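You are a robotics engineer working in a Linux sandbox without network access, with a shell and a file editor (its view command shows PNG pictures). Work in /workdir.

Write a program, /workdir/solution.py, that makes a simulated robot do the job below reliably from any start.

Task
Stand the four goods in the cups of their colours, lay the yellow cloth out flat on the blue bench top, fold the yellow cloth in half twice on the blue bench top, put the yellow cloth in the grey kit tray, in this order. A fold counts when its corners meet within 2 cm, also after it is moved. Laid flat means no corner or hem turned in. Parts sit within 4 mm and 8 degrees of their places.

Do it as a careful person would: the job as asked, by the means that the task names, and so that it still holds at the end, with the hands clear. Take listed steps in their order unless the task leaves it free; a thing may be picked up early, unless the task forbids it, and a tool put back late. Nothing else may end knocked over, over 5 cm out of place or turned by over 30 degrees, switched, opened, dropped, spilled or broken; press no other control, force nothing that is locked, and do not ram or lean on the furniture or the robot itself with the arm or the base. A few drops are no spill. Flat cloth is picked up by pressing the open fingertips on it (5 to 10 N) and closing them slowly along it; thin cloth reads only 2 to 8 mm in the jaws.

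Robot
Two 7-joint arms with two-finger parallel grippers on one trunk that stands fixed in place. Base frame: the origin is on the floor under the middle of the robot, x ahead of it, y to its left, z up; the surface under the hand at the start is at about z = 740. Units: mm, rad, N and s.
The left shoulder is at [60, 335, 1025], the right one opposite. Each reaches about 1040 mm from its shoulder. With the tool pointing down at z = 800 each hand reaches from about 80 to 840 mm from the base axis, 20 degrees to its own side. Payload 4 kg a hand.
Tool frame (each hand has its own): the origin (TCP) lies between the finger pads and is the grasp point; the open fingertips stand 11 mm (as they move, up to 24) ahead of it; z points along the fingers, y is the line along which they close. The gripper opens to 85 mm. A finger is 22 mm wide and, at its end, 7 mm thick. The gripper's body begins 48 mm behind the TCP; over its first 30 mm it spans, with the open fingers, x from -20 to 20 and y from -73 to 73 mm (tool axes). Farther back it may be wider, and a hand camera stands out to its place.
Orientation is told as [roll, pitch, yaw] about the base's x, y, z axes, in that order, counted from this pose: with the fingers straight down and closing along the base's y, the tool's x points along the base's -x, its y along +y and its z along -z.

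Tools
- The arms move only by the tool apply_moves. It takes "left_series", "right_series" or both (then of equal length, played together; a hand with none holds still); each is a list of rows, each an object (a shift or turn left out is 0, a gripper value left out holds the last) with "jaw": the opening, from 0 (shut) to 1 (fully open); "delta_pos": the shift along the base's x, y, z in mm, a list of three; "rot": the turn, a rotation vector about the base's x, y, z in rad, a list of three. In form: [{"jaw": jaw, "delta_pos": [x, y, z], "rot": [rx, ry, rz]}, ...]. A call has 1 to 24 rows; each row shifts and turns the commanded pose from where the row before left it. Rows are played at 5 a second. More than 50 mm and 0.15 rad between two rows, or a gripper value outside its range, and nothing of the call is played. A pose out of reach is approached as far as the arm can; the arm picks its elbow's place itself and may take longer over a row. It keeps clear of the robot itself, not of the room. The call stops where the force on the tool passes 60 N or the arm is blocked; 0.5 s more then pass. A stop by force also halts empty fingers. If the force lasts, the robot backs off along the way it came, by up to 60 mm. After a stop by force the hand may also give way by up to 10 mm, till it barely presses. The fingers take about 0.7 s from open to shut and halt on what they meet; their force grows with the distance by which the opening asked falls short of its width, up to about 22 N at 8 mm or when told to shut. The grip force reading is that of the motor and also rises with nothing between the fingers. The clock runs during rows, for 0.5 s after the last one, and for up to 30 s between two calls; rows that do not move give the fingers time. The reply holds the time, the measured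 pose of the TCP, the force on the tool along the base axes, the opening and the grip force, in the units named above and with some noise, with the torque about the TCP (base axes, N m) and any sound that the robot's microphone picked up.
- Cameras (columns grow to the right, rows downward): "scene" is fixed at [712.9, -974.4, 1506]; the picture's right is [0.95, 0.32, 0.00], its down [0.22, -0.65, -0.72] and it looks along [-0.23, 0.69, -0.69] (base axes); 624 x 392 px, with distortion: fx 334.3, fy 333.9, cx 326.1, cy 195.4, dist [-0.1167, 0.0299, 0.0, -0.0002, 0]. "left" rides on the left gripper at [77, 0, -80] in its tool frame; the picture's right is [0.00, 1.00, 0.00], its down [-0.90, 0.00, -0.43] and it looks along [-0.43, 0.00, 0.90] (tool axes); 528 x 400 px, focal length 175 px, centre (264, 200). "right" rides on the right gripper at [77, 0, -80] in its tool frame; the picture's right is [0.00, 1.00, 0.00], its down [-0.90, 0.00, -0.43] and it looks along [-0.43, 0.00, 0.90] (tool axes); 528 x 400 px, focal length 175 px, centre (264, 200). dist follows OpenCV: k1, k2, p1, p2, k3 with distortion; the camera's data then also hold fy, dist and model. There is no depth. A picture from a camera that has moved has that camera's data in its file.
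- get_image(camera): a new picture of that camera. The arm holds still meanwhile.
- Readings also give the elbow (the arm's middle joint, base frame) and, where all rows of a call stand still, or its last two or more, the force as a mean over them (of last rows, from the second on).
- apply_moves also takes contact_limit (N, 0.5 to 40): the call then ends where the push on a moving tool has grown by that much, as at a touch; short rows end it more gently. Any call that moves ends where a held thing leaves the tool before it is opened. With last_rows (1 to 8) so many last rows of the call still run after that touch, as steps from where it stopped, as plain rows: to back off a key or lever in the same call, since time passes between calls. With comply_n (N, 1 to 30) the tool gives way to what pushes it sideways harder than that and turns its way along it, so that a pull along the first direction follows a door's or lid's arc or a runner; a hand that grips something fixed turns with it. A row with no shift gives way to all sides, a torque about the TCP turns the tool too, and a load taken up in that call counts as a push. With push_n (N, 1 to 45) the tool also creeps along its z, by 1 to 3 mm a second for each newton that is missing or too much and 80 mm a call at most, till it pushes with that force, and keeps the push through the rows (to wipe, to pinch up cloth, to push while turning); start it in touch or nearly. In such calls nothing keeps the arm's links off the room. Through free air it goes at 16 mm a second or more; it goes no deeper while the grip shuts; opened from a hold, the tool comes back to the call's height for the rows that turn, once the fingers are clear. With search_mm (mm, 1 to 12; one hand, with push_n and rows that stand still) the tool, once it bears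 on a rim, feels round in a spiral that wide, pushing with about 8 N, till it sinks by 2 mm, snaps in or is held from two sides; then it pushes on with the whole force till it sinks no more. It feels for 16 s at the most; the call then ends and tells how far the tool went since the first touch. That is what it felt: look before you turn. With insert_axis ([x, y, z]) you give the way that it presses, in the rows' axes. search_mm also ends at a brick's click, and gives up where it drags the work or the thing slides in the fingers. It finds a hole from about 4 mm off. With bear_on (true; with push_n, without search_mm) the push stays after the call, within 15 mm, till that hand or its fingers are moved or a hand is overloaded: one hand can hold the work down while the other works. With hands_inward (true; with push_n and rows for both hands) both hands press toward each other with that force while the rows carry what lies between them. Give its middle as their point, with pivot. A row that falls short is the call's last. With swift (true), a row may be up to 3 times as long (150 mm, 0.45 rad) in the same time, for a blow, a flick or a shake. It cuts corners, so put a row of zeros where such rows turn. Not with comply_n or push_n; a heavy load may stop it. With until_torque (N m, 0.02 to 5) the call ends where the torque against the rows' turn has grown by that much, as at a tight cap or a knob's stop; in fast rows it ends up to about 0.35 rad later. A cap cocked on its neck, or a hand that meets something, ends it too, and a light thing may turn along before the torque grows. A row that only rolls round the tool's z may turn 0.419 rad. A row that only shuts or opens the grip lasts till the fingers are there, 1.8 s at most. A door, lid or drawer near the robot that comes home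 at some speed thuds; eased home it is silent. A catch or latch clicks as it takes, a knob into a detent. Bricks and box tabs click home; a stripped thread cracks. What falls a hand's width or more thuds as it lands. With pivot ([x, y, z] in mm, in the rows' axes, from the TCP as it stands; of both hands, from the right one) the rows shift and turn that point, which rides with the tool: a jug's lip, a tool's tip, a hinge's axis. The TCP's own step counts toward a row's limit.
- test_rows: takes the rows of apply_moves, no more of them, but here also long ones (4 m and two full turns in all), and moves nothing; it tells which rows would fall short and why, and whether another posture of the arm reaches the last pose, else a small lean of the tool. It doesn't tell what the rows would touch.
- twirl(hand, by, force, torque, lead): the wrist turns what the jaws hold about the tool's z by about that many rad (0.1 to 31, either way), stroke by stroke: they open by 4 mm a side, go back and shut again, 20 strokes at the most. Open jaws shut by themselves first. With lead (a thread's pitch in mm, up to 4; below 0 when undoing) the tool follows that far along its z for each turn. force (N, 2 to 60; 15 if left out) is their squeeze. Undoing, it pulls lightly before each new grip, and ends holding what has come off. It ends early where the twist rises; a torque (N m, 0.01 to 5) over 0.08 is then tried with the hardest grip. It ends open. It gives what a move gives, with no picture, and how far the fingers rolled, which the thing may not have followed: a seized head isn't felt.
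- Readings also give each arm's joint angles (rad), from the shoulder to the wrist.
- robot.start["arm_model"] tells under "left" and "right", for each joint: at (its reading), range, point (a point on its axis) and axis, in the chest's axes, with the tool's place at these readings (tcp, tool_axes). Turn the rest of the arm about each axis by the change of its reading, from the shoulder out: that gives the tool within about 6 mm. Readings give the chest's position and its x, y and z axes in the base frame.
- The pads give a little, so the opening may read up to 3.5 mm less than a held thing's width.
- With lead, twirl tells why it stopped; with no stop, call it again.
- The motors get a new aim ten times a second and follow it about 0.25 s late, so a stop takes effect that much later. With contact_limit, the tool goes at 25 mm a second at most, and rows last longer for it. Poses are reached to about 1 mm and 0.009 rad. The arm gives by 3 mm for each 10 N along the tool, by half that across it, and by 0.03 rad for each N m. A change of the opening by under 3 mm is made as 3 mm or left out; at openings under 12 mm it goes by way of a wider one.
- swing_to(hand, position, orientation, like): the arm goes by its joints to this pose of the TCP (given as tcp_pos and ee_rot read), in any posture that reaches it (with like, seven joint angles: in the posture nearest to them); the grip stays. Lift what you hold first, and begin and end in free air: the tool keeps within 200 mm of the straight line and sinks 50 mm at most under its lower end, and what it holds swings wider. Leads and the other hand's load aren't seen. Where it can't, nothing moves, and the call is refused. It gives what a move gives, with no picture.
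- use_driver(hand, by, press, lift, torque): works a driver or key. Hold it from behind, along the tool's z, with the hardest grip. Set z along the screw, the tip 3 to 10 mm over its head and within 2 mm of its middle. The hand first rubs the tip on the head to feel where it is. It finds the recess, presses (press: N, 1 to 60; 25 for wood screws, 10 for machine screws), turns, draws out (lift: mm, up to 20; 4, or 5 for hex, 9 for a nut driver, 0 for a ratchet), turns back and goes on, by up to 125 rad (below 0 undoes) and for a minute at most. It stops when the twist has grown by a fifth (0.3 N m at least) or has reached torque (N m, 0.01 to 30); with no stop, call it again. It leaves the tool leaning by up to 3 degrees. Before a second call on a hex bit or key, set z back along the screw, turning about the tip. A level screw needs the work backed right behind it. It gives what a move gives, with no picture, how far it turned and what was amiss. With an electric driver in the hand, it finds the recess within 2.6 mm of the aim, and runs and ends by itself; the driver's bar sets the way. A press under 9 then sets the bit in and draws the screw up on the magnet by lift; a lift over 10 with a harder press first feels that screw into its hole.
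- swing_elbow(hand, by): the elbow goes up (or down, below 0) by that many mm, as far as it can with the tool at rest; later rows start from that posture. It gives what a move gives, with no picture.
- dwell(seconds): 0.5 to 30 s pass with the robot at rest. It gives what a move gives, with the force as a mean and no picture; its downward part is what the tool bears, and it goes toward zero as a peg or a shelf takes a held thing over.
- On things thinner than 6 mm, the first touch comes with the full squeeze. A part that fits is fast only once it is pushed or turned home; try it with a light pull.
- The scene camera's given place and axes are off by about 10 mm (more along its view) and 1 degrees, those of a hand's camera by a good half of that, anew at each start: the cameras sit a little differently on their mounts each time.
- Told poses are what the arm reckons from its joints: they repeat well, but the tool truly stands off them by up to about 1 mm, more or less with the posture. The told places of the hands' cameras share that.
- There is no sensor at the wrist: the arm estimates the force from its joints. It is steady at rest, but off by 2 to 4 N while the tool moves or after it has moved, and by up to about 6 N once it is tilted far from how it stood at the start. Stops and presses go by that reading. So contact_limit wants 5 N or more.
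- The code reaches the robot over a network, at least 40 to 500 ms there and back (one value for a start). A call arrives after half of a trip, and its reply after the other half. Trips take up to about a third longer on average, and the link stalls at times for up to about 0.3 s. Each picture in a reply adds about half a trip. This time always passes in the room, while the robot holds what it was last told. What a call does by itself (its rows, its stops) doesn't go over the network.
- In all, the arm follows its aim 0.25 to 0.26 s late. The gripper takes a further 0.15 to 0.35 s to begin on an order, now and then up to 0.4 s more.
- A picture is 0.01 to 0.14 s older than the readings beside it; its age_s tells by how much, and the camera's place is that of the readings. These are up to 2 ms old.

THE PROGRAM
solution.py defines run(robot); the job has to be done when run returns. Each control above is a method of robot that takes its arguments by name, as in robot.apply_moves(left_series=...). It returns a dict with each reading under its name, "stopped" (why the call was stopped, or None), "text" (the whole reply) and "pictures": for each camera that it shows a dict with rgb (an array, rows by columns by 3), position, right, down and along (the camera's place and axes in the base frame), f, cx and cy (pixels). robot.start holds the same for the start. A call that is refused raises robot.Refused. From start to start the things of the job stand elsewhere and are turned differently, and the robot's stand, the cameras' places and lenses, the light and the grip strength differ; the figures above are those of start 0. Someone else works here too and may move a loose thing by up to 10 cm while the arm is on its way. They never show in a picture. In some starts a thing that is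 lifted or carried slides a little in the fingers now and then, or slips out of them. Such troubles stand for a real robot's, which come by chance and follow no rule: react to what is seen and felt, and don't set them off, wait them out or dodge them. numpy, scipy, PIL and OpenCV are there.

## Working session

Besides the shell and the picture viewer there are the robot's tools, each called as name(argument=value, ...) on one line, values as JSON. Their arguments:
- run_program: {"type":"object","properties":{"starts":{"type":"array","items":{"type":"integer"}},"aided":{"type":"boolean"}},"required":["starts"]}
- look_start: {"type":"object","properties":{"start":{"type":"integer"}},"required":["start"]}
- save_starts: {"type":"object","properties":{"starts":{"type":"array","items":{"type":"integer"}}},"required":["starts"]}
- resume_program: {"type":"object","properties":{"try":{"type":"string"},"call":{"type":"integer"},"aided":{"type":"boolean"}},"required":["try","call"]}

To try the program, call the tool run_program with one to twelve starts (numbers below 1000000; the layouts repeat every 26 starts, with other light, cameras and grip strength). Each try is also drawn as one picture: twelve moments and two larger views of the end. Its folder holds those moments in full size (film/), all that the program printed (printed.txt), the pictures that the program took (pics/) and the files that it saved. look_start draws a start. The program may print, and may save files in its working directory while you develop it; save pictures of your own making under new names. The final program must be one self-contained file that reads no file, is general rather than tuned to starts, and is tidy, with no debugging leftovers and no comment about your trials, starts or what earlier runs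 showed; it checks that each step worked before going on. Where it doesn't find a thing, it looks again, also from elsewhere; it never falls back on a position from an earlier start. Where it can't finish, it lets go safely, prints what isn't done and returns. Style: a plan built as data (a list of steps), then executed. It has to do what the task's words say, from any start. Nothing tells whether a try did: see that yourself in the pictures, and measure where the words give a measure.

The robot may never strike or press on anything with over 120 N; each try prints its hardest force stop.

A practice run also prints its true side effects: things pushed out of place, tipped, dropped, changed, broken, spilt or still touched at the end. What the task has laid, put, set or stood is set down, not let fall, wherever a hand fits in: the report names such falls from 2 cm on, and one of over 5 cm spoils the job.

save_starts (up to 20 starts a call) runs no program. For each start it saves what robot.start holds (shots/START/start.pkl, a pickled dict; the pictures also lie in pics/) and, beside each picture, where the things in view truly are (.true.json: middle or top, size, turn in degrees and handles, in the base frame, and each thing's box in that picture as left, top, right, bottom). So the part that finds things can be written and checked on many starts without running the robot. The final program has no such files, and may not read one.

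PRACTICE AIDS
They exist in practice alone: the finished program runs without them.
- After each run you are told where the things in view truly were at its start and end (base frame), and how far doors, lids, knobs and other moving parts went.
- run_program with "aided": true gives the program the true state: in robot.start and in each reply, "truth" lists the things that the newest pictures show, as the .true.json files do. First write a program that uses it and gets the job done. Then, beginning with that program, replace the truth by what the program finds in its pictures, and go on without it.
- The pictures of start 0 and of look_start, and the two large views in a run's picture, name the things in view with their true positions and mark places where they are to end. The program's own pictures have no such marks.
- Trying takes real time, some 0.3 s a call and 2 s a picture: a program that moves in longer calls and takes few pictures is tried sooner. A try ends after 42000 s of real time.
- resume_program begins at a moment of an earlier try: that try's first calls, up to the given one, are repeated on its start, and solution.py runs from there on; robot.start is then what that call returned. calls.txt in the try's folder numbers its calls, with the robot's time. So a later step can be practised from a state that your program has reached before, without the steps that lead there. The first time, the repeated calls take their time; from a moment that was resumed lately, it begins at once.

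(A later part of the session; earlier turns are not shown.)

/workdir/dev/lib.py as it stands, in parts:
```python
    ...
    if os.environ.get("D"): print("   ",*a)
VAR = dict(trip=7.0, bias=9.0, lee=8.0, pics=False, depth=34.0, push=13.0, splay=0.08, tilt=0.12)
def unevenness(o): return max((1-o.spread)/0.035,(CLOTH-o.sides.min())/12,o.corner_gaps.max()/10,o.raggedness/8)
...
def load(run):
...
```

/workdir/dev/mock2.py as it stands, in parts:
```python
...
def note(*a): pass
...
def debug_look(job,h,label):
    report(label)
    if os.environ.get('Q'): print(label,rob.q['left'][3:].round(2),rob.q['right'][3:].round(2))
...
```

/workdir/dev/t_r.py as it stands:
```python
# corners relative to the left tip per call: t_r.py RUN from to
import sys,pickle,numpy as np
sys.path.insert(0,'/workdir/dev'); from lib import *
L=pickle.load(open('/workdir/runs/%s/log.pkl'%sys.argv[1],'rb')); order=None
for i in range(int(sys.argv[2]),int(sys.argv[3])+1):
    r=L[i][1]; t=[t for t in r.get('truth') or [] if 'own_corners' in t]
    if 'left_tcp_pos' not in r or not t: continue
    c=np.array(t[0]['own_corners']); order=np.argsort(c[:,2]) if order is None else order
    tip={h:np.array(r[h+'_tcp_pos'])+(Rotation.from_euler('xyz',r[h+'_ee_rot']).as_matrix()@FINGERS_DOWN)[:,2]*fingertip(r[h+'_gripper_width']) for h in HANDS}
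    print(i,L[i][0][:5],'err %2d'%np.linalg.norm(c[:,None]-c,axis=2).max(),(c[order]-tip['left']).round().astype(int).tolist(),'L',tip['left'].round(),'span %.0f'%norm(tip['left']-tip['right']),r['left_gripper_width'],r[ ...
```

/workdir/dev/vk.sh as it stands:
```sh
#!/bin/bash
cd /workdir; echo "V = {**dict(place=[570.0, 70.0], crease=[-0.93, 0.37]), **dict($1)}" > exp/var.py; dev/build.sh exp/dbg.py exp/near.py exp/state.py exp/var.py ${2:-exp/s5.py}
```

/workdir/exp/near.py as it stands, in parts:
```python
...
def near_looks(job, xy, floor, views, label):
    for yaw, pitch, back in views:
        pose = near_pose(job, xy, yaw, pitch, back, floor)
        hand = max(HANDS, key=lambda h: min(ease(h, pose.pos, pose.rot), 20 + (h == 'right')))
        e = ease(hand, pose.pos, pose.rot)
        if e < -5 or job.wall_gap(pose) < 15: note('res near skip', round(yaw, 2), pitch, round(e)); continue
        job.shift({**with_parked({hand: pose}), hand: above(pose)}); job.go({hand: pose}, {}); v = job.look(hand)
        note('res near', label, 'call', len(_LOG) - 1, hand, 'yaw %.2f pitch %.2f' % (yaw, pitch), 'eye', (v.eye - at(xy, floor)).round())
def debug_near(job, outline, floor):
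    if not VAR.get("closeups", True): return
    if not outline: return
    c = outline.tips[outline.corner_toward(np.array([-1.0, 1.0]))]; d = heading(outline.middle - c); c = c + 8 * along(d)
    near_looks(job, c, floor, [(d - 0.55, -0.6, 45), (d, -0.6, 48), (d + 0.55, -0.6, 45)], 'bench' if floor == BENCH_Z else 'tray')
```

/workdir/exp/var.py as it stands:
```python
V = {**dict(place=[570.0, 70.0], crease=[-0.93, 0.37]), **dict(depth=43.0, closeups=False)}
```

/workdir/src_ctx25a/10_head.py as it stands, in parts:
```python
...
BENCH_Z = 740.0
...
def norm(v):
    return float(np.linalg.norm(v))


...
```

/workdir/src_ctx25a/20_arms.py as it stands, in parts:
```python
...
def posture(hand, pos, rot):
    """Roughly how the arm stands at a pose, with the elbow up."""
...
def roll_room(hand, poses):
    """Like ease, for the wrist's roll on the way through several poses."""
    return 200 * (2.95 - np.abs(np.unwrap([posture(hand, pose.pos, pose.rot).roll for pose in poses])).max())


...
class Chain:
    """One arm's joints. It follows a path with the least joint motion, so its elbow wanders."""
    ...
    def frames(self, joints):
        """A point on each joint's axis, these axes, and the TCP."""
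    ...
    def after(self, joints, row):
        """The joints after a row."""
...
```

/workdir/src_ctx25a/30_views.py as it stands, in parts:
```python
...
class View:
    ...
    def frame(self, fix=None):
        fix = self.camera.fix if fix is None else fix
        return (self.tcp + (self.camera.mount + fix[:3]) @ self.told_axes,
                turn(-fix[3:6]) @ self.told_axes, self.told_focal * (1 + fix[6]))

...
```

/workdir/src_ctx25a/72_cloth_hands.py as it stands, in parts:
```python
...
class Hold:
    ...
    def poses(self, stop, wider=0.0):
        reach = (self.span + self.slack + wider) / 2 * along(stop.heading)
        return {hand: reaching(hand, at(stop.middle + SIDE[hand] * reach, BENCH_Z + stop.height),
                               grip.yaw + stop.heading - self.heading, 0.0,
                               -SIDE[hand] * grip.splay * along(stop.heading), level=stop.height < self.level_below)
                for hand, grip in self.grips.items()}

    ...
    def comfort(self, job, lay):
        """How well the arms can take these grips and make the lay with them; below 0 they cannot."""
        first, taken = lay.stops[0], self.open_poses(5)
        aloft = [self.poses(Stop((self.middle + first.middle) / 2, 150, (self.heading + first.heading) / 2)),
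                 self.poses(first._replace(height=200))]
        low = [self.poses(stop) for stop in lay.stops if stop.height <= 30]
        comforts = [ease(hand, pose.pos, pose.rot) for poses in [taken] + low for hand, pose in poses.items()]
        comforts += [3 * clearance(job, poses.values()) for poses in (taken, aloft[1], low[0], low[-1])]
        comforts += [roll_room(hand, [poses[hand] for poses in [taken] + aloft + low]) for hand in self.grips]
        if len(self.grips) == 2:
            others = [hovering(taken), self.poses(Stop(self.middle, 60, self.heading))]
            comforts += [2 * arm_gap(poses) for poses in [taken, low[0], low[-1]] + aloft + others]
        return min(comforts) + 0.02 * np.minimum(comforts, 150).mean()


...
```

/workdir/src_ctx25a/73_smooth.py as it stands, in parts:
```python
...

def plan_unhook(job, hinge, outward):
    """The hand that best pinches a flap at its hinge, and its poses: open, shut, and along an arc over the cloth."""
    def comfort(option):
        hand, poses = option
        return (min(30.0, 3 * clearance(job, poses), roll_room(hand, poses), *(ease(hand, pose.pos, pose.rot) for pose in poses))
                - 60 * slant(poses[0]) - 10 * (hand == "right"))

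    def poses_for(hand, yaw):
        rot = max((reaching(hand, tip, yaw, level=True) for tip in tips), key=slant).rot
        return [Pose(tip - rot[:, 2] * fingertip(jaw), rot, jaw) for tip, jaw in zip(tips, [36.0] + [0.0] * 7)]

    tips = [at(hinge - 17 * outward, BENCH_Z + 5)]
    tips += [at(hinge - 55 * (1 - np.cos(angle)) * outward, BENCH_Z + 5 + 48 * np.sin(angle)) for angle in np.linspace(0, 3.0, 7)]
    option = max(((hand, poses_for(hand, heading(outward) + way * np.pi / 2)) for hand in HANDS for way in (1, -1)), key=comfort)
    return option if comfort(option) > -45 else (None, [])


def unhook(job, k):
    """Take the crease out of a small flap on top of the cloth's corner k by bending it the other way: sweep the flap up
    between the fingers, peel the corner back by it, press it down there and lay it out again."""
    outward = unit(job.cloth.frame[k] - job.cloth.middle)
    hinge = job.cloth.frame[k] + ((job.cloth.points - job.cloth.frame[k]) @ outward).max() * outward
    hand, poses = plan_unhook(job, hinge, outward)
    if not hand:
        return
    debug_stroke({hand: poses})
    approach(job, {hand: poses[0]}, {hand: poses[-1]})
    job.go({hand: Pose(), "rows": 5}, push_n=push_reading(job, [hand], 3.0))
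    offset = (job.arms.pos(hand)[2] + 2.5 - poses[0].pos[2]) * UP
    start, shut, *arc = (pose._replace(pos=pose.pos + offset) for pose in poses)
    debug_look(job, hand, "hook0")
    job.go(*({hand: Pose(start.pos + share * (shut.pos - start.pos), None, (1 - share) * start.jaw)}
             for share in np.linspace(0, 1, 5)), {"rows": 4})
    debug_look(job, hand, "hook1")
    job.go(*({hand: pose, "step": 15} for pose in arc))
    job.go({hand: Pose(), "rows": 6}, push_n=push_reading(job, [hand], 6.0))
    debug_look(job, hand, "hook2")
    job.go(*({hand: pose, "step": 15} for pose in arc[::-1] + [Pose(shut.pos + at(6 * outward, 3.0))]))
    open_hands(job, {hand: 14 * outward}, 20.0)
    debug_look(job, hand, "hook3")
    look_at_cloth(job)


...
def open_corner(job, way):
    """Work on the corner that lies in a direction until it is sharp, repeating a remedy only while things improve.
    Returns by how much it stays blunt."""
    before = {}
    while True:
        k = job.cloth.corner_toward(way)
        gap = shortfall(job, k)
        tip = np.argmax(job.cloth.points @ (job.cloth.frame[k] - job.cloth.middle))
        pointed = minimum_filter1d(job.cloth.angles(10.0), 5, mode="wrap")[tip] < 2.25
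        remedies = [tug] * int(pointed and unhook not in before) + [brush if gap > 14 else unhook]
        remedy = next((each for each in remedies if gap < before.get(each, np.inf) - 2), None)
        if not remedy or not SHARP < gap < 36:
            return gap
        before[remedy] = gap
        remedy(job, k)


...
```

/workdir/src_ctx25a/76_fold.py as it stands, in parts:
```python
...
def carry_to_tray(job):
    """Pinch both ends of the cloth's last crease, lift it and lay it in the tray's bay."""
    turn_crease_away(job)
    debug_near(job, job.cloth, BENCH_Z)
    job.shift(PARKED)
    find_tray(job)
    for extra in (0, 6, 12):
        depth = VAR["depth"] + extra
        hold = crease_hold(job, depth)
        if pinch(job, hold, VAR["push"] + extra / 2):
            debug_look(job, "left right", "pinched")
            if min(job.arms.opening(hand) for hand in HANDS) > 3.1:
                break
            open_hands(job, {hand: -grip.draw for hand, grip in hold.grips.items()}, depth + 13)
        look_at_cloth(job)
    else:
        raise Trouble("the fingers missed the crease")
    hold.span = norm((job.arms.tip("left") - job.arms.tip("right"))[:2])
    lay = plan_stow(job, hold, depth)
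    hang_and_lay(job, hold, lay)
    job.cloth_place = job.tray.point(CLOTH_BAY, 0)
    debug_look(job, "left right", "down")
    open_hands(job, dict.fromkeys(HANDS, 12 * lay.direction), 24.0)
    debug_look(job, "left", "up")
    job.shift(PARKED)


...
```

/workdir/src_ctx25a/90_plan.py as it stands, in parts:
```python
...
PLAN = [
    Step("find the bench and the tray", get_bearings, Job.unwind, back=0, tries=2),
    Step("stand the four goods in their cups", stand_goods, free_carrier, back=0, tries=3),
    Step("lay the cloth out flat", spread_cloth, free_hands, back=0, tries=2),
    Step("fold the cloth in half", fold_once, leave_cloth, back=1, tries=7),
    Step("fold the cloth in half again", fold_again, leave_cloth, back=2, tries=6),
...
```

```bash
cd /workdir; python dev/t_c.py 103; d=runs/103_start152; n=$(grep "## res pinched" $d/dbg.txt | tail -1 | awk '{print $5}'); python dev/t_r.py 103_start152 $((n-1)) $((n+3)) | cut -c1-170; cat src/70_cloth_seen.py; cat src/90_plan.py
```

```text
103_start152
  folded    2  14     4  -1   1   -2  -1   1   -7   3   9    5  -1  11
  turned   13  13     4  -1   2   -1  -2   1   -7   3   6    4   0  11
  turned   22  13     4  -2   2   -1  -2   1   -8   4   6    4   0  11
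  pinched  44  12     5  -3   3    0  -3   1   -6   3   5    1   3  10
  down     49  12     2  -2   7    1  -3   5   -3   3  13    0   2  16
  up       53  13     3  -2   7    1  -3   5   -3   3  13   -1   2  17
  stowed   56  13     3  -2   7    1  -3   5   -3   3  13   -1   2  17
43 apply err 12 [[-105, 18, -2], [-110, 19, 0], [-99, 24, 2], [-106, 24, 7]] L [547.  78. 743.] span 118 9.3 7.0 [ 4.  0. 14.] [ 4. -1. 15.]
46 apply err 29 [[8, 16, -117], [6, 16, -118], [-12, 25, -105], [-17, 27, -105]] L [457. -36. 901.] span 119 8.0 7.0 [-0.  0.  0.] [-0.  2.  1.]
47 apply err 29 [[16, 16, -116], [14, 16, -117], [-5, 25, -105], [-9, 27, -105]] L [ 354. -185.  914.] span 119 8.0 7.0 [-0.  0.  0.] [-1.  2.  1.]
# ---------------------------------------------------------------- the cloth's outline

CLOTH = 315.0    # side of the square cloth
SPACING = 2.0    # between the points of an outline


def cross(a, b):
    return a[..., 0] * b[..., 1] - a[..., 1] * b[..., 0]


class Outline:
    """The cloth's silhouette on a level surface, as evenly spaced points that run anticlockwise."""

    def __init__(self, points):
        points = gaussian_filter1d(points, 0.8, axis=0, mode="wrap")
        area = cross(points, np.roll(points, -1, 0)).sum() / 2
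        loop = np.r_[points, points[:1]][::int(np.sign(area))]
        run = np.r_[0, np.cumsum(np.linalg.norm(np.diff(loop, axis=0), axis=1))]
        self.points = np.stack([np.interp(np.arange(0, run[-1], SPACING), run, loop[:, k]) for k in (0, 1)], 1)
        self.area = abs(float(area))
        moments = cv2.moments(self.points.astype(np.float32))
        self.middle = np.array([moments["m10"], moments["m01"]]) / moments["m00"]

    @property
    def spread(self):
        """The share of the cloth's full area that it covers."""
        return self.area / CLOTH ** 2

    def angles(self, arm):
        """The inner angle at every point, between the points that far before and after it."""
        steps = int(arm / SPACING)
        before, after = (np.roll(self.points, shift, 0) - self.points for shift in (steps, -steps))
        return np.arctan2(cross(after, before), (after * before).sum(1)) % (2 * np.pi)

    @cached_property
    def corners(self):
        """Indices of the points where the outline bends sharply outward."""
        angles = (self.angles(10.0) + self.angles(24.0) + self.angles(44.0)) / 3
        return np.flatnonzero((angles == minimum_filter1d(angles, 17, mode="wrap")) & (angles < 2.5))

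    def between(self, first, last):
        """The points from one index on to another."""
        return self.points[(first + np.arange((last - first) % len(self.points) + 1)) % len(self.points)]

    def depth(self, xy):
        """How far a point lies inside the outline."""
        return cv2.pointPolygonTest(self.points.astype(np.float32), tuple(map(float, xy)), True)

    @cached_property
    def frame(self):
        """The four corners, anticlockwise, of the quadrilateral whose sides fit the outline best."""
        corners = cv2.boxPoints(cv2.minAreaRect(self.points.astype(np.float32))).astype(float)
        corners = corners[::int(np.sign(cross(corners[1] - corners[0], corners[2] - corners[1])))]
        for _ in range(3):
            sides = np.roll(corners, -1, 0) - corners
            offsets = self.points[:, None] - corners
            nearest = np.abs(cross(sides, offsets) / np.linalg.norm(sides, axis=1)).argmin(1)
            shares = (offsets * sides).sum(2) / (sides ** 2).sum(1)
            lines = []
            for k in range(4):
                points = self.points[(nearest == k) & (np.abs(shares[:, k] - 0.5) < 0.42)]
                points = points if len(points) > 5 else corners[[k, (k + 1) % 4]]
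                lines.append(cv2.fitLine(points.astype(np.float32), cv2.DIST_L1, 0, 0.01, 0.01).reshape(2, 2))
            if any(abs(cross(lines[k - 1][0], lines[k][0])) < 0.5 for k in range(4)):
                break
            corners = np.array([p + u * cross(q - p, v) / cross(u, v)
                                for (u, p), (v, q) in zip(lines[-1:] + lines, lines)], float)
        return corners

    @cached_property
    def tips(self):
        """The frame's corners, moved to where they just enclose the outline close by."""
        tips = []
        for k, corner in enumerate(self.frame):
            normals = np.array([across(unit(self.frame[k - 1] - corner)), across(unit(corner - self.frame[(k + 1) % 4]))])
            close = self.points[np.linalg.norm(self.points - corner, axis=1) < self.corner_gaps[k] + 20]
            tips.append(np.linalg.solve(normals, (close @ normals.T).max(0)))
        return np.array(tips)

    @property
    def sides(self):
        return np.linalg.norm(np.roll(self.frame, -1, 0) - self.frame, axis=1)

    @property
    def corner_gaps(self):
        """How far the outline stays from each corner of its frame."""
        return np.linalg.norm(self.points[:, None] - self.frame, axis=2).min(0)

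    def corner_toward(self, way):
        """The index of the frame's corner that lies farthest in a direction."""
        return int(np.argmax(self.frame @ way))

    def side_toward(self, way):
        """The index of the frame's side, and of its first corner, that faces a direction."""
        return int(np.argmax(cross(way, np.roll(self.frame, -1, 0) - self.frame)))

    def side_point(self, k, share=0.5):
        """The place on the outline at a share of the way along the frame's side k, and the inward direction there."""
        a, b, c, d = np.roll(self.frame, -k, 0)
        point = a + share * (b - a)
        inward = unit(d + share * (c - d) - point)
        offsets = self.points - point
        close = (np.abs(cross(offsets, inward)) < 30) & (offsets @ inward < 60)
        return point + inward * (np.median(offsets[close] @ inward) if close.any() else 0.0), inward

    @property
    def raggedness(self):
        """The greatest distance from the outline to its frame."""
        frame = self.frame.astype(np.float32)
        return max(abs(cv2.pointPolygonTest(frame, tuple(point), True)) for point in self.points)


def trace_cloth(view, level=BENCH_Z + 2):
    """The outline of the largest yellow patch in a picture (or None), and whether all of it shows."""
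    count, labels, stats, _ = cv2.connectedComponentsWithStats(cv2.morphologyEx(view.mask("yellow"), cv2.MORPH_CLOSE, disc(1)))
    if count < 2 or stats[1:, cv2.CC_STAT_AREA].max() < 300:
        return None, False
    patch = (labels == 1 + stats[1:, cv2.CC_STAT_AREA].argmax()).astype(np.uint8)
    pixels, normals = view.outline(patch)
    if len(pixels) < 30:
        return None, False
    beyond = pixels + 4 * normals
    fingers = (sample(view.hsv[..., 1], beyond) < 0.2) & (beyond[:, 1] > 0.55 * view.size[1])
    whole = view.inside(cv2.findNonZero(patch)[:, 0], 5).all() and fingers.sum() < 4
    return Outline(view.on_level(pixels, level)), bool(whole)


def bluntness(view, outline, k):
    """How far the cloth's border in a close picture stays from where the edges at the outline's corner k would meet."""
    corner = outline.frame[k]
    points = view.on_level(view.outline(view.mask("yellow"))[0], BENCH_Z + 2)
    points = points[np.linalg.norm(points - corner, axis=1) < 90]
    lines = []
    for j in (1, -1):
        edge = unit(outline.frame[(k + j) % 4] - corner)
        near = points[(np.abs((points - corner) @ edge - 36) < 20) & (np.abs(cross(edge, points - corner)) < 14)]
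        if len(near) < 10:
            return max(outline.corner_gaps[k], 12.0)
        lines.append((np.median(cross(edge, near - corner)), edge))
    offsets, edges = zip(*lines)
    meeting = corner + np.linalg.solve([across(edge) for edge in edges], offsets)
    outward = -unit(edges[0] + edges[1])
    return float(((meeting - points) @ outward).min())
# ---------------------------------------------------------------- the plan

def stand_clear(job):
    """Check that the goods still stand in their cups, and take the hands away."""
    check_cups(job)
    if len(job.seated) < len(GOODS):
        stand_goods(job)
    job.shift(PARKED)


def leave_cloth(job):
    free_hands(job)
    look_at_cloth(job)


# After trouble in a step, the hands let go by its release and it is tried again; if the cloth is spoilt,
# the plan goes on so many steps back.
Step = namedtuple("Step", "title action release back tries")

PLAN = [
    Step("find the bench and the tray", get_bearings, Job.unwind, back=0, tries=2),
    Step("stand the four goods in their cups", stand_goods, free_carrier, back=0, tries=3),
    Step("lay the cloth out flat", spread_cloth, free_hands, back=0, tries=2),
    Step("fold the cloth in half", fold_once, leave_cloth, back=1, tries=7),
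    Step("fold the cloth in half again", fold_again, leave_cloth, back=2, tries=6),
    Step("put the cloth in the tray", stow_cloth, leave_cloth, back=3, tries=5),
    Step("check the tray and stand clear", stand_clear, free_carrier, back=0, tries=2),
]


def run(robot):
    job, index, failures = Job(robot), 0, [0] * len(PLAN)
    while index < len(PLAN):
        step = PLAN[index]
        try:
            step.action(job)
            note(f"Done: {step.title}.")
            index += 1
        except Trouble as trouble:
            note(f"Could not {step.title}: {trouble}.")
            with contextlib.suppress(Trouble):
                step.release(job)
            failures[index] += 1
            if failures[index] == step.tries:
                with contextlib.suppress(Trouble):
                    job.shift(PARKED)
                note("Not done: " + "; ".join(step.title for step in PLAN[index:]) + ".")
                return
            index -= step.back if isinstance(trouble, Spoilt) else 0
```

```bash
cd /workdir && for s in 137 139 166; do grep -B4 "^## .*stopped in row" runs/102_start$s/dbg.txt | cut -c1-330; echo; done; cat src/50_job.py
```

```text
119 t140.8 mv12  r[642, -226, 852] w39.6 F[-2, 2, 0] e-354 
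120 get_image {'camera': 'right'}
    tray [ 615.12 -195.46    0.  ] [ 615.48 -195.57    0.  ]
121 t142.2 mv3  r[664, -224, 851] w10.4 F[0, 1, 0] e-350 stopped in row 3 (right hand): the held thing left the tool; the commanded pose is now the measured one
## The air blower needs another try: stopped in row 3 (right hand): the held thing left the tool; the commanded pose is now the measured one.

151 t264.2 mv7 {'push_n': 8.7} l[453, 270, 764] w6.0 F[-4, 1, 9] e272 r[361, -32, 766] w2.0 F[0, 0, 9] e-143 
    pinched [6.0, 2.0] [740, 741]
152 t269.1 mv20  l[705, 298, 1051] w6.0 F[-1, 0, -1] e294 r[700, -21, 1051] w2.0 F[0, 0, 0] e-199 
153 t275.5 mv22  l[309, 306, 775] w6.0 F[0, 1, -1] e423 r[307, -18, 775] w2.0 F[0, -1, 2] e-137 stopped in row 22 (left hand): the arm was blocked (upper arm on something outside); the commanded pose is now the measured one
## The cloth needs another try: stopped in row 22 (left hand): the arm was blocked (upper arm on something outside); the commanded pose is now the measured one.

514 t993.8 mv6  l[548, 78, 767] w40.0 F[0, 0, 1] e218 r[304, 104, 768] w39.6 F[0, -2, 1] e-94 
515 t995.8 mv7 {'push_n': 7.9} l[530, 79, 766] w2.8 F[3, -1, 8] e216 r[323, 103, 765] w2.1 F[-3, -2, 8] e-96 
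    pinched [2.8, 2.1] [742, 741]
516 t998.8 mv15  l[407, 224, 1033] w2.8 F[2, 0, 0] e318 r[276, 63, 1035] w0.7 F[0, 0, 1] e-234 stopped in row 12 (right hand): the held thing left the tool; the commanded pose is now the measured one
## The cloth needs another try: stopped in row 12 (right hand): the held thing left the tool; the commanded pose is now the measured one.

# ---------------------------------------------------------------- what the robot knows, and looking around

def hand_boxes(opening):
    """The hand as boxes in tool axes: their middles and half sizes."""
    tip, half = fingertip(opening), opening / 2
    spans = [((-20, 20), (-max(half + 31, 58), max(half + 31, 58)), (-78, -48)),    # body
             ((-42, 42), (-62, 62), (-105, -78)),
             ((-62, 46), (-46, 46), (-330, -105)),                                # wrist
             ((35, 108), (-16, 16), (-112, -62)),                                 # camera
             ((35, 95), (-48, 48), (-180, -120))]
    for s in (-1, 1):
        spans += [((-11, 11), sorted((s * half, s * (half + 9))), (tip - 22, tip)),
                  ((-13, 13), sorted((s * half, s * (half + 17))), (tip - 42, tip - 22)),
                  ((-20, 20), sorted((s * half, s * (half + 31))), (-48, tip - 42))]
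    spans = np.array(spans, float)
    return spans.mean(2), (spans[..., 1] - spans[..., 0]) / 2


def hand_corners(pose):
    middles, halves = hand_boxes(pose.jaw)
    signs = np.array(list(itertools.product((-1, 1), repeat=3)))
    return pose.pos + (middles[:, None] + halves[:, None] * signs).reshape(-1, 3) @ pose.rot.T


def hand_gap(pose, points, boxes=slice(None)):
    """The least distance from the hand to any of the points."""
    if not len(points):
        return 99.0
    middles, halves = hand_boxes(pose.jaw)
    over = np.abs(((points - pose.pos) @ pose.rot)[:, None] - middles[boxes]) - halves[boxes]
    return float((np.linalg.norm(np.maximum(over, 0), axis=2) + np.minimum(over.max(2), 0)).min())


TRAVEL_Z = BENCH_Z + 135  # fingertips at this height pass over every good


def above(pose, z=TRAVEL_Z):
    """The pose raised until the lowest part of the hand is at z."""
    return pose._replace(pos=pose.pos + UP * (z - hand_corners(pose)[:, 2].min()))


class Job:
    """The robot together with all that it has found out."""

    def __init__(self, robot):
        self.robot, self.arms = robot, Arms(robot)
        self.cameras, self.views = {}, []
        for hand in HANDS:
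            picture = robot.start["pictures"][hand]
            self.cameras[hand] = Camera(picture, self.arms.pos(hand))
            self.cameras[hand].balance(picture)
            self.views.append(View(hand, self.cameras[hand], picture, self.arms.pos(hand)))
        self.bench = self.tray = None
        self.goods, self.load = {}, None
        self.seated, self.lost, self.upset = set(), set(), set()    # colours of goods
        self.heap = np.zeros((0, 3))
        self.cloth = self.crease = None      # the cloth's outline, and the side of it that is its last fold
        self.cloth_place = np.array([500.0, 200.0])
        self.overhang = False                # whether held cloth may hang beyond the bench's edge
        self.missed_folds = 0

    def look(self, hand):
        picture = self.robot.get_image(camera=hand)["pictures"][hand]
        self.views = self.views[-15:] + [View(hand, self.cameras[hand], picture, self.arms.pos(hand))]
        return self.views[-1]

    def pose(self, hand):
        return Pose(self.arms.pos(hand), self.arms.rot(hand), self.arms.opening(hand))

    def go(self, *legs, **options):
        """Move, and treat any stop as trouble."""
        stopped = self.arms.move(*legs, **options)
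        if stopped:
            raise Trouble(stopped)

    def draw_back(self, leg):
        """Move open hands off the cloth; that it leaves them on the way is no trouble."""
        if self.arms.move(leg):
            self.go(leg)

    def rise(self, hand):
        """A leg straight up to where the hand passes over all goods, if it is not there yet."""
        here = self.pose(hand)
        return {hand: Pose(at(here.pos, max(here.pos[2], above(here).pos[2])))}

    def travel(self, hand, goal):
        """Legs that take the empty hand over everything to a pose above the goods."""
        start = self.rise(hand)[hand].pos
        path = self.arms.trace([{hand: Pose(start)}, {hand: goal}])[hand]
        lowest = min(hand_corners(pose._replace(jaw=goal.jaw))[:, 2].min() for pose in path if pose.pos[2] > start[2] - 1 or pose.jaw is not None)
        extra = UP * max(0.0, TRAVEL_Z - 5 - lowest)
        return [{hand: Pose(start + extra)}, {hand: goal._replace(pos=goal.pos + extra)}, {hand: goal}]

    def shift(self, goals):
        """Take both hands over the goods to their goals: together, or one after the other if that keeps the arms apart."""
        def gap(legs):
            path = self.arms.trace(legs)
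            return min(15.0, *(arm_gap(dict(zip(HANDS, poses))) for poses in zip(path["left"][1:], path["right"][1:])))

        rise = {**self.rise("left"), **self.rise("right")}
        orders = [[goals]] + [[{hand: goals[hand]} for hand in order] for order in itertools.permutations(HANDS)]
        self.go(*max(([rise] + legs for legs in orders), key=gap), {})

    def unwind(self):
        """Lift each empty hand whose arm has fallen short of a pose, been blocked or bent its wrist the wrong way,
        and swing that arm back to how it stood at first."""
        start = self.robot.start
        for hand in sorted(self.arms.cramped):
            self.arms.move({hand: Pose(at(self.arms.pos(hand), max(self.arms.pos(hand)[2], TRAVEL_Z + 80)))})
            if self.arms.pos(hand)[2] > TRAVEL_Z + 60:
                with contextlib.suppress(Trouble):
                    self.arms.call("swing_to", hand=hand, position=list(start[hand + "_tcp_pos"]),
                                   orientation=list(start[hand + "_ee_rot"]), like=list(start[hand + "_joint angles"]))
        self.arms.cramped.clear()

    def look_from(self, hand, pose):
        self.go(*self.travel(hand, pose), {})
        return self.look(hand)

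    def wall_gap(self, pose):
        """The least distance from the hand to the walls behind and left of the bench."""
        return float(self.bench.margins(hand_corners(pose))[:, [1, 3]].min())

    def obstacles(self, without=None):
        """Points on the tray and on the goods."""
        ahead, left = (np.linspace(-half, half, int(half / 4)) for half in TRAY_HALF)
        rim = [self.tray.point(u, v) for u in ahead for v in left[[0, -1]]]
        rim += [self.tray.point(u, v) for u in (ahead[0], CUP_ROW - 35, ahead[-1]) for v in left]
        cups = [self.tray.cup(colour) + (radius + 2) * circle(16) for colour, (_, radius) in CUPS.items()]
        goods = [placing.cloud() for colour, placing in self.goods.items() if colour != without]
        return np.concatenate([at(rim, TRAY_RIM_Z), at(np.concatenate(cups), CUP_RIM_Z)] + goods)

    def resting(self, hand):
        """A pose high up at the hand's own side, out of the other hand's way."""
        y = min(self.bench.left - 190, 340.0) if hand == "left" else -400.0
        return Pose(np.array([400.0, y, 1080.0]), tool(SIDE[hand] * 1.2), JAW_MAX)


def viewpoint(hand, xy, z, yaw, pitch=0.0):
    """A pose from which the hand's camera has xy well in view, drawn in until the arm reaches it."""
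    rot = tool(yaw, pitch)
    pos = at(xy, z) + at(along(yaw), 0.0) * (77 - (z + 80 - BENCH_Z) * np.tan(0.36 - pitch))
    for _ in range(60):
        if ease(hand, pos, rot) > 0:
            break
        outward = unit(at(pos - SHOULDER[hand], 0.0))
        pos = pos + 10 * outward * (1 if norm((pos - SHOULDER[hand])[:2]) < 450 else -1)
    return Pose(pos, rot, JAW_MAX)


def facing(hand, xy, twist):
    """The yaw that points away from the hand's shoulder toward xy, twisted the way that its wrist turns."""
    return heading(xy - SHOULDER[hand][:2]) + SIDE[hand] * twist


def bench_tour(job, height=1020.0):
    """Pictures from above that together cover the bench."""
    bench = job.bench
    for hand, y in (("right", bench.right + 250), ("right", bench.right + 500), ("left", bench.left - 280)):
        for x in (bench.near + 180, bench.far - 150):
            xy = np.array([x, y])
            other = HANDS[hand == "left"]
            job.go({hand: Pose(at(job.arms.pos(hand), max(job.arms.pos(hand)[2], TRAVEL_Z + 40)))},
                   {hand: viewpoint(hand, xy, height, facing(hand, xy, 0.5)), other: job.resting(other)}, {})
            yield job.look(hand)


def trace_heap(views, bench):
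    """Points that are yellow in every picture that shows them."""
    grid = np.stack(np.meshgrid(np.arange(bench.near, bench.far, 12.0), np.arange(bench.right, bench.left, 12.0),
                                BENCH_Z + np.array([8.0, 30, 50, 70])), -1).reshape(-1, 3)
    yellow, bare = np.zeros(len(grid)), np.zeros(len(grid))
    for view in views:
        pixels = view.project(grid)
        yellow += view.inside(pixels) * sample(view.mask("yellow"), pixels)
        bare += view.inside(pixels) * sample(view.mask("blue"), pixels)
    return grid[(yellow > 1.5) & (bare < 0.5)]


def get_bearings(job):
    """Look at the cups and the bench's edges from several poses, and calibrate both cameras on them."""
    job.bench = rough_bench(job.views)
    job.arms.side_wall = job.bench.left
    found = next(filter(None, map(spot_cups, itertools.chain(job.views[-1:], bench_tour(job)))), None)
    if not found:
        raise Trouble("the tray's cups were not found")
    job.tray = found[0]
    for _ in range(3):
        cups = job.tray.point(CUP_ROW, 0)
        end = np.array([(job.bench.near + job.bench.far) / 2 - 60, job.bench.left - 230])
        views = []
        for z, twist, pitch in ((1000, 0.25, 0.0), (880, 0.25, 0.25), (880, 1.6, 0.1), (880, 3.1, 0.1)):
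            left = Pose(at([np.clip(end[0], 420, 600), min(end[1], 330)], z + 15), tool(twist + 0.4 * (twist < 3), 0.0), JAW_MAX)
            job.go({"right": viewpoint("right", cups, z, facing("right", cups, twist), pitch), "left": left}, {})
            views += [job.look(hand) for hand in HANDS]
        job.bench, job.tray, agreement = calibrate(views, job.cameras)
        if agreement > 0.85:
            job.arms.side_wall = job.bench.left
            job.heap = trace_heap(views, job.bench)
            if len(job.heap):
                job.cloth_place = job.heap[:, :2].mean(0)
            return
    raise Trouble("the cameras could not be calibrated")
```

```bash
cd /workdir && cat src/20_arms.py; python - <<'EOF'
import pickle
print(pickle.load(open('/workdir/runs/102_start139/job.pkl','rb'))['bench'])
L=pickle.load(open('/workdir/runs/102_start139/log.pkl','rb'))
for i in (151,152,153,154): print(L[i][1]['left_elbow'],L[i][1]['left_joint angles'],L[i][1]['left_tcp_pos'])
EOF
grep -l "something outside" runs/{08,09,10}*/dbg.txt
```

```text
# ---------------------------------------------------------------- arms

FINGERS_DOWN = np.diag([-1.0, 1.0, -1.0])
JAW_MAX = 85.0
UPPER_ARM, FOREARM, WRIST_TO_TCP = 421.0, 314.0, 309.5
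SHOULDER = {hand: np.array([60.0, 335.0 * SIDE[hand], 1025.0]) for hand in HANDS}

Pose = namedtuple("Pose", "pos rot jaw", defaults=(None, None, None))
Posture = namedtuple("Posture", "elbow wrist span bend roll")


def fingertip(opening):
    """How far the fingertips stand ahead of the TCP; they swing forward as they shut."""
    return np.sqrt(57.5 ** 2 - (opening / 2 - 5.5) ** 2) - 33.0


def tool(yaw, pitch=0.0, lean=(0.0, 0.0)):
    """Tool axes: pitched about the closing line, turned by yaw, then leant so that the fingers
    point toward the level vector lean, by its length."""
    return turn([lean[1], -lean[0], 0.0]) @ turn(UP * yaw) @ turn([0.0, pitch, 0.0]) @ FINGERS_DOWN


def yaw_of(rot):
    return heading(rot[:, 1]) - np.pi / 2


def posture(hand, pos, rot):
    """Roughly how the arm stands at a pose, with the elbow up."""
    wrist = pos - WRIST_TO_TCP * rot[:, 2] - SHOULDER[hand]
    span = min(norm(wrist), UPPER_ARM + FOREARM - 1.0)
    out = unit(wrist)
    ahead = (span ** 2 + UPPER_ARM ** 2 - FOREARM ** 2) / (2 * span)
    elbow = ahead * out + np.sqrt(max(UPPER_ARM ** 2 - ahead ** 2, 0.0)) * unit(UP - out * out[2])
    forearm = unit(span * out - elbow)
    hinge = unit(np.cross(forearm, rot[:, 2]))
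    roll = np.arctan2(-SIDE[hand] * hinge @ rot[:, 0], -hinge @ rot[:, 1])
    bend = np.arccos(np.clip(forearm @ rot[:, 2], -1, 1))
    return Posture(SHOULDER[hand] + elbow, SHOULDER[hand] + wrist, norm(wrist), float(bend), float(roll))


def ease(hand, pos, rot):
    """How far a pose lies inside the arm's comfortable range, in mm (below 0: outside it)."""
    _, _, span, bend, roll = posture(hand, pos, rot)
    return min(722.0 - span, span - 275.0, 200 * (1.92 - bend), 200 * (bend - 0.3), 200 * (2.95 - abs(roll)))


def roll_room(hand, poses):
    """Like ease, for the wrist's roll on the way through several poses."""
    return 200 * (2.95 - np.abs(np.unwrap([posture(hand, pose.pos, pose.rot).roll for pose in poses])).max())


def arm_gap(poses):
    """Roughly the least distance between the two arms."""
    balls = []
    for hand, pose in poses.items():
        elbow, wrist = posture(hand, pose.pos, pose.rot)[:2]
        middles = np.r_[np.linspace(pose.pos - 60 * pose.rot[:, 2], wrist, 7), np.linspace(wrist, elbow, 8),
                        pose.pos + np.array([[75.0, 0, -87], [62, 0, -150]]) @ pose.rot.T]
        balls.append((middles, np.r_[60, 60, 60, 62, 66, 70, 70, [60] * 8, 36, 45]))
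    (a, radii_a), (b, radii_b) = balls
    return float((np.linalg.norm(a[:, None] - b, axis=2) - radii_a[:, None] - radii_b).min())


def drawn_in(hand, pose):
    """The pose moved level toward the shoulder as far as the arm's length requires."""
    wrist = pose.pos - WRIST_TO_TCP * pose.rot[:, 2] - SHOULDER[hand]
    excess = norm(wrist[:2]) - np.sqrt(max(728.0 ** 2 - wrist[2] ** 2, 0.0))
    return pose._replace(pos=pose.pos - max(excess, 0.0) * unit(at(wrist, 0.0)))


class Chain:
    """One arm's joints. It follows a path with the least joint motion, so its elbow wanders."""

    def __init__(self, model, chest):
        self.at, self.ranges, self.points, self.axes, self.tcp = (np.array(model[key], float)
                                                                  for key in ("at", "range", "point", "axis", "tcp"))
        self.chest = np.array(chest, float)

    def frames(self, joints):
        """A point on each joint's axis, these axes, and the TCP."""
        rot, shift, points, axes = np.eye(3), self.chest, [], []
        for point, axis, own in zip(self.points, self.axes, turn(self.axes * (joints - self.at)[:, None])):
            points.append(rot @ point + shift)
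            axes.append(rot @ axis)
            rot = rot @ own
            shift = points[-1] - rot @ point
        return np.array(points), np.array(axes), rot @ self.tcp + shift

    def after(self, joints, row):
        """The joints after a row."""
        for _ in range(3):
            points, axes, tcp = self.frames(joints)
            jacobian = np.c_[np.cross(axes, tcp - points) / 1000, axes]
            twist = np.r_[np.divide(row["delta_pos"], 1000), row["rot"]] / 3
            joints = joints + jacobian @ np.linalg.solve(jacobian.T @ jacobian + 1e-5 * np.eye(6), twist)
        return joints

    def strays(self, joints, wall):
        """Whether the elbow should be brought back to its highest place: near the side wall, a joint's end or a straight wrist,
        or when it has swung far, the hand is in free air and the upper arm would not then stand upright."""
        points, _, tcp = self.frames(joints)
        elbow, out = points[3] - points[1], unit(points[5] - points[1])
        aside = elbow - (elbow @ out) * out
        top = unit(UP - out * out[2])
        highest, swivel = elbow - aside + norm(aside) * top, np.arccos(np.clip(unit(aside) @ top, -1, 1))
        if points[3][1] > wall - 85 and elbow[1] > highest[1] + 20:
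            return True
        if (np.abs(self.ranges - joints[:, None]).min() < 0.1 or joints[5] < 0.35) and swivel > 0.15:
            return True
        return swivel > 0.35 and norm(aside) > 90 and tcp[2] > BENCH_Z + 85 and highest[:2] @ unit(out[:2]) > 110


class Arms:
    """Moves the hands along straight legs between absolute poses and keeps the latest readings."""

    def __init__(self, robot):
        self.robot = robot
        self.state = robot.start
        self.chains = {hand: Chain(self.state["arm_model"][hand], self.state["chest position"]) for hand in HANDS}
        self.side_wall, self.cramped = np.inf, set()

    def pos(self, hand):
        return np.array(self.state[hand + "_tcp_pos"], float)

    def rot(self, hand):
        return Rotation.from_euler("xyz", self.state[hand + "_ee_rot"]).as_matrix() @ FINGERS_DOWN

    def opening(self, hand):
        return float(self.state[hand + "_gripper_width"])

    def tip(self, hand):
        return self.pos(hand) + self.rot(hand)[:, 2] * fingertip(self.opening(hand))

    def force(self, hand):
        return np.array(self.state.get(hand + "_mean force", self.state[hand + "_contact_force"]), float)

    def call(self, control, **arguments):
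        try:
            self.state = getattr(self.robot, control)(**arguments)
        except self.robot.Refused as refusal:
            raise Trouble(f"{control} was refused: {refusal}") from refusal
        return self.state

    @staticmethod
    def _turns(hand, start, goal, joint):
        """Split a change of orientation into a roll about the tool's axis, taken the way round that
        the last joint allows from its present angle, and a tilt."""
        tilt = np.cross(start.rot[:, 2], goal.rot[:, 2])
        tilt = unit(tilt) * np.arctan2(norm(tilt), start.rot[:, 2] @ goal.rot[:, 2])
        rest = start.rot.T @ turn(-tilt) @ goal.rot
        roll = np.arctan2(rest[1, 0], rest[0, 0])
        if abs(roll) > 0.7:
            change = posture(hand, goal.pos, goal.rot).roll - joint
            roll += 2 * np.pi * np.round((SIDE[hand] * change - roll) / (2 * np.pi))
        return roll, tilt

    def trace(self, legs):
        """The poses, row by row, of legs given as dicts: hand -> Pose, 'step' (mm a row), 'rows' (at least)."""
        hands = [hand for hand in HANDS if any(hand in leg for leg in legs)]
        path = {hand: [Pose(self.pos(hand), self.rot(hand))] for hand in hands}
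        joints = {hand: self.state[hand + "_joint angles"][6] for hand in hands}
        for leg in legs:
            count, changes = leg.get("rows", 1), {}
            for hand in hands:
                start, goal = path[hand][-1], leg.get(hand, Pose())
                goal = Pose(start.pos if goal.pos is None else np.asarray(goal.pos, float),
                            start.rot if goal.rot is None else goal.rot, goal.jaw)
                roll, tilt = self._turns(hand, start, goal, joints[hand])
                changes[hand] = start, goal, roll, tilt
                count = max(count, int(np.ceil(norm(goal.pos - start.pos) / leg.get("step", 48.0))),
                            int(np.ceil(np.hypot(roll, norm(tilt)) / 0.145)))
            for count in itertools.count(count):
                rows = {hand: [drawn_in(hand, Pose(start.pos + share * (goal.pos - start.pos),
                                                   turn(share * tilt) @ start.rot @ turn(UP * share * roll), goal.jaw))
                               for share in np.arange(1, count + 1) / count]
                        for hand, (start, goal, roll, tilt) in changes.items()}
                if all(norm(a.pos - b.pos) < 49.5 for h in hands for a, b in zip(path[h][-1:] + rows[h], rows[h])):
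                    break
            for hand in hands:
                path[hand] += rows[hand]
                joints[hand] = np.unwrap([joints[hand]] + [posture(hand, pose.pos, pose.rot).roll for pose in rows[hand]])[-1]
        return path

    def _steady_rows(self, hand, rows, least):
        """How many of the rows, and at least so many, can be played before the elbow strays."""
        joints = np.array(self.state[hand + "_joint angles"], float)
        for count, row in enumerate(rows):
            if count >= least and self.chains[hand].strays(joints, self.side_wall):
                return count
            joints = self.chains[hand].after(joints, row)
        return len(rows)

    def move(self, *legs, **options):
        """Play the legs, and raise the elbows on the way where they stray. Returns why the robot stopped
        or fell short, or None."""
        series = {}
        for hand, poses in self.trace(legs).items():
            rows = series[hand] = []
            for before, after in zip(poses, poses[1:]):
                rows.append({"delta_pos": (after.pos - before.pos).tolist(),
                             "rot": Rotation.from_matrix(after.rot @ before.rot.T).as_rotvec().tolist()})
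                if after.jaw is not None:
                    rows[-1]["jaw"] = float(np.clip(after.jaw / JAW_MAX, 0.0, 1.0))
        least = dict.fromkeys(series, 24 if options else 1)
        while total := len(next(iter(series.values()))):
            size = int(np.ceil(total / np.ceil(total / 24)))
            steady = {hand: self._steady_rows(hand, rows[:size], least[hand]) for hand, rows in series.items()}
            count = min(steady.values())
            reply = self.call("apply_moves", **{hand + "_series": rows[:count] for hand, rows in series.items()}, **options)
            short = [key for key in reply if "out of reach" in key]
            self.cramped |= {hand for hand in series if any(hand in key for key in short) or reply[hand + "_joint angles"][5] < 0
                             or "blocked" in (reply["stopped"] or "")}
            if reply["stopped"] or short:
                return reply["stopped"] or short[0]
            for hand in series:
                if steady[hand] < min(size, count + 3):
                    if self.call("swing_elbow", hand=hand, by=200.0)["stopped"]:
                        return self.state["stopped"]
                    least[hand] = 2 if norm(np.subtract(self.state[hand + "_elbow"], reply[hand + "_elbow"])) > 10 else 8
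                series[hand] = series[hand][count:]
        return None
(np.float64(266.2605451472942), np.float64(845.1274113584818), np.float64(-605.3918431693255), np.float64(494.06015089270585))
[314.1, 272.9, 1355.2] [0.241, 0.665, 0.131, 2.025, -0.182, 0.464, -1.065] [453.2, 270.1, 764.2]
[370.0, 294.0, 1307.0] [0.133, 0.831, 0.302, 0.586, -0.232, 1.663, -1.363] [704.8, 297.7, 1050.9]
[274.1, 423.1, 1375.0] [-0.387, 0.588, -0.122, 2.402, -0.681, 0.393, -0.449] [309.4, 306.1, 775.0]
[274.0, 422.1, 1375.0] [-0.386, 0.588, -0.122, 2.402, -0.679, 0.393, -0.45] [309.5, 305.9, 775.1]
runs/099_start153/dbg.txt
runs/102_start139/dbg.txt
```

```bash
cd /workdir && grep "something outside" runs/099_start153/dbg.txt | head -1 | cut -c1-200; cat > /tmp/e.py <<'EOF'
import sys,re; sys.path.insert(0,'/workdir/dev'); from lib import *
out=[]
for d in sorted(glob.glob('/workdir/runs/102_*')+glob.glob('/workdir/runs/099_*')):
    L=pickle.load(open(d+'/log.pkl','rb')); wall=pickle.load(open(d+'/job.pkl','rb'))['bench'][3]
    ch=Chain(L[0][1]['arm_model']['left'],L[0][1]['chest position']); last=L[0][1]
    for i,(n,r,k) in enumerate(L):
        if 'left_elbow' not in r: continue
        if 'left_series' in k and wall-r['left_elbow'][1]<100:
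            j=np.array(last['left_joint angles'],float); ys=[]
            for row in k['left_series']: j=ch.after(j,row); ys.append(ch.frames(j)[0][3][1])
            out.append((round(wall-r['left_elbow'][1]),d[-12:],i,'pred',round(wall-ys[-1]),'min',round(wall-max(ys)),'from',round(wall-last['left_elbow'][1]),'j5',r['left_joint angles'][5],np.round(r['left_tcp_pos'])))
        last=r
for o in sorted(out,key=lambda o:o[0])[:14]: print(*o)
print(len(out))
EOF
python /tmp/e.py
```

```text
136 t187.6 mv6  r[754, -169, 912] w49.7 F[-13, -4, 0] e-128 stopped in row 6 (right hand): the arm was blocked (hand on something outside); the commanded pose is now the measured one
58 102_start150 1 pred 58 min 58 from 60 j5 1.443 [ 513.  212. 1015.]
59 099_start150 1 pred 59 min 59 from 61 j5 1.443 [ 513.  212. 1014.]
70 102_start146 301 pred 68 min 68 from 162 j5 0.482 [315. 280. 772.]
70 102_start146 302 pred 70 min 70 from 70 j5 0.482 [315. 280. 772.]
70 102_start146 304 pred 70 min 70 from 70 j5 0.482 [315. 280. 772.]
71 102_start139 153 pred 49 min 49 from 200 j5 0.393 [309. 306. 775.]
71 102_start139 155 pred 71 min 71 from 72 j5 0.393 [310. 306. 775.]
71 102_start139 157 pred 71 min 71 from 71 j5 0.393 [310. 306. 775.]
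72 102_start139 154 pred 71 min 71 from 71 j5 0.393 [310. 306. 775.]
73 102_start166 154 pred 74 min 74 from 74 j5 0.319 [315. 398. 775.]
73 102_start166 156 pred 73 min 73 from 73 j5 0.319 [315. 398. 775.]
73 102_start166 456 pred 72 min 72 from 169 j5 0.354 [338. 410. 776.]
73 102_start166 457 pred 73 min 73 from 73 j5 0.356 [338. 410. 776.]
74 102_start166 153 pred 77 min 77 from 139 j5 0.318 [314. 398. 775.]
22
```

```bash
cd /workdir && cat > /tmp/p.py <<'EOF'
import sys; sys.path.insert(0,'/workdir/dev'); from ed import Ed
with Ed('src/72_cloth_hands.py') as e:
    e.rep('''        comforts += [roll_room(hand,''','''        comforts += [3 * (job.bench.left - 85 - posture("left", *poses["left"][:2]).elbow[1]) for poses in [taken] + low]
        comforts += [roll_room(hand,''')
with Ed('src/73_smooth.py') as e:
    e.rep('def plan_unhook(job, hinge, outward):','def plan_unhook(job, hinge, outward, opening):')
    e.rep('[36.0] + [0.0] * 7','[opening] + [0.0] * 7')
    e.rep('hinge - 17 * outward','hinge - (opening / 2 - 1) * outward')
    e.rep('plan_unhook(job, hinge, outward)\n','plan_unhook(job, hinge, outward, norm(job.cloth.frame[k] - hinge) + 16)\n')
    e.rep('''        remedies = [tug] * int(pointed and unhook not in before) + [brush if gap > 14 else unhook]
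        remedy = next((each for each in remedies if gap < before.get(each, np.inf) - 2), None)
''','''        suits = {tug: pointed and unhook not in before, brush: gap > 14, unhook: 6.5 < gap < 24}
        remedy = next((each for each in suits if suits[each] and gap < before.get(each, np.inf) - 2), None)
''')
    e.rep('''    debug_look(job, hand, "hook0")\n''','')
    e.rep('''    debug_look(job, hand, "hook2")\n''','')
    e.rep('''    debug_look(job, hand, "hook3")\n''','')
with Ed('exp/near.py') as e:
    e.rep("    near_looks(job, c, floor, [(d - 0.55, -0.6, 45), (d, -0.6, 48), (d + 0.55, -0.6, 45)], 'bench' if floor == BENCH_Z else 'tray')",
          "    if floor == BENCH_Z and c[1] > 200: return\n    near_looks(job, c, floor, [(d - 0.45, -0.6, 42), (d, -0.6, 48), (d + 0.45, -0.6, 42)], 'bench' if floor == BENCH_Z else 'tray')")
with Ed('exp/dbg.py') as e:
    e.rep('bias=9.0','bias=8.0'); e.rep('depth=34.0','depth=43.0')
EOF
python /tmp/p.py; cat > exp/v.py <<'EOF'
_LIMIT = 1200
_stow = PLAN[5].action
def stow_var(job):
    k = int(abs(job.robot.start['left_tcp_pos'][0]) * 10) % 2
    VAR.update(depth=(41.0, 47.0)[k]); note('variant', VAR['tilt'], VAR['depth']); _stow(job)
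PLAN[5] = PLAN[5]._replace(action=stow_var)
EOF
sed -i 's/for extra in (0, 6, 12):/for extra in (0, 5, 10):/' src/76_fold.py; grep -n "depth" dev/lib.py; sed -i 's/depth=34.0/depth=43.0/' dev/lib.py; dev/build.sh exp/dbg.py exp/near.py exp/v.py; (timeout 400 python dev/mock2.py 2>&1 | tail -8 | cut -c1-200; H=1 timeout 200 python dev/mock2.py 2>&1 | tail -4 | cut -c1-200)
```

```text
6:VAR = dict(trip=7.0, bias=9.0, lee=8.0, pics=False, depth=34.0, push=13.0, splay=0.08, tilt=0.12)
316 544 y0 113 lean 0.08 stow (0, 0) -2  down {'rq2': 10}  end lean 0.08 clear 11
316 644 y0 143 lean 0.08 stow (0, 0) -2  down {'rq2': 12}  end lean 0.08 clear 11
366 494 y0 3 lean 0.00 stow (0, 0) -2 end lean 0.31 clear 11
366 544 y0 43 lean 0.00 stow (0, 0) -2 end lean 0.19 clear 11
366 594 y0 93 lean 0.00 stow (0, 0) -2 end lean 0.08 clear 11
416 494 y0 3 lean 0.00 stow (0, 0) -2 end lean 0.38 clear 11
416 544 y0 43 lean 0.00  pinched {'lq2': -1}  stow (0, 0) -2 end lean 0.26 clear 11
416 644 y0 143 lean 0.00 stow (0, 0) -2 end lean 0.08 clear 11
366 594 r0.00 l0.00 r0.08 l0.00
416 494 l0.00 l0.00 r0.20 l0.04
416 544 l0.00 l0.00 r0.20 l0.04
416 644 l0.00 l0.00 r0.32 l0.00
```

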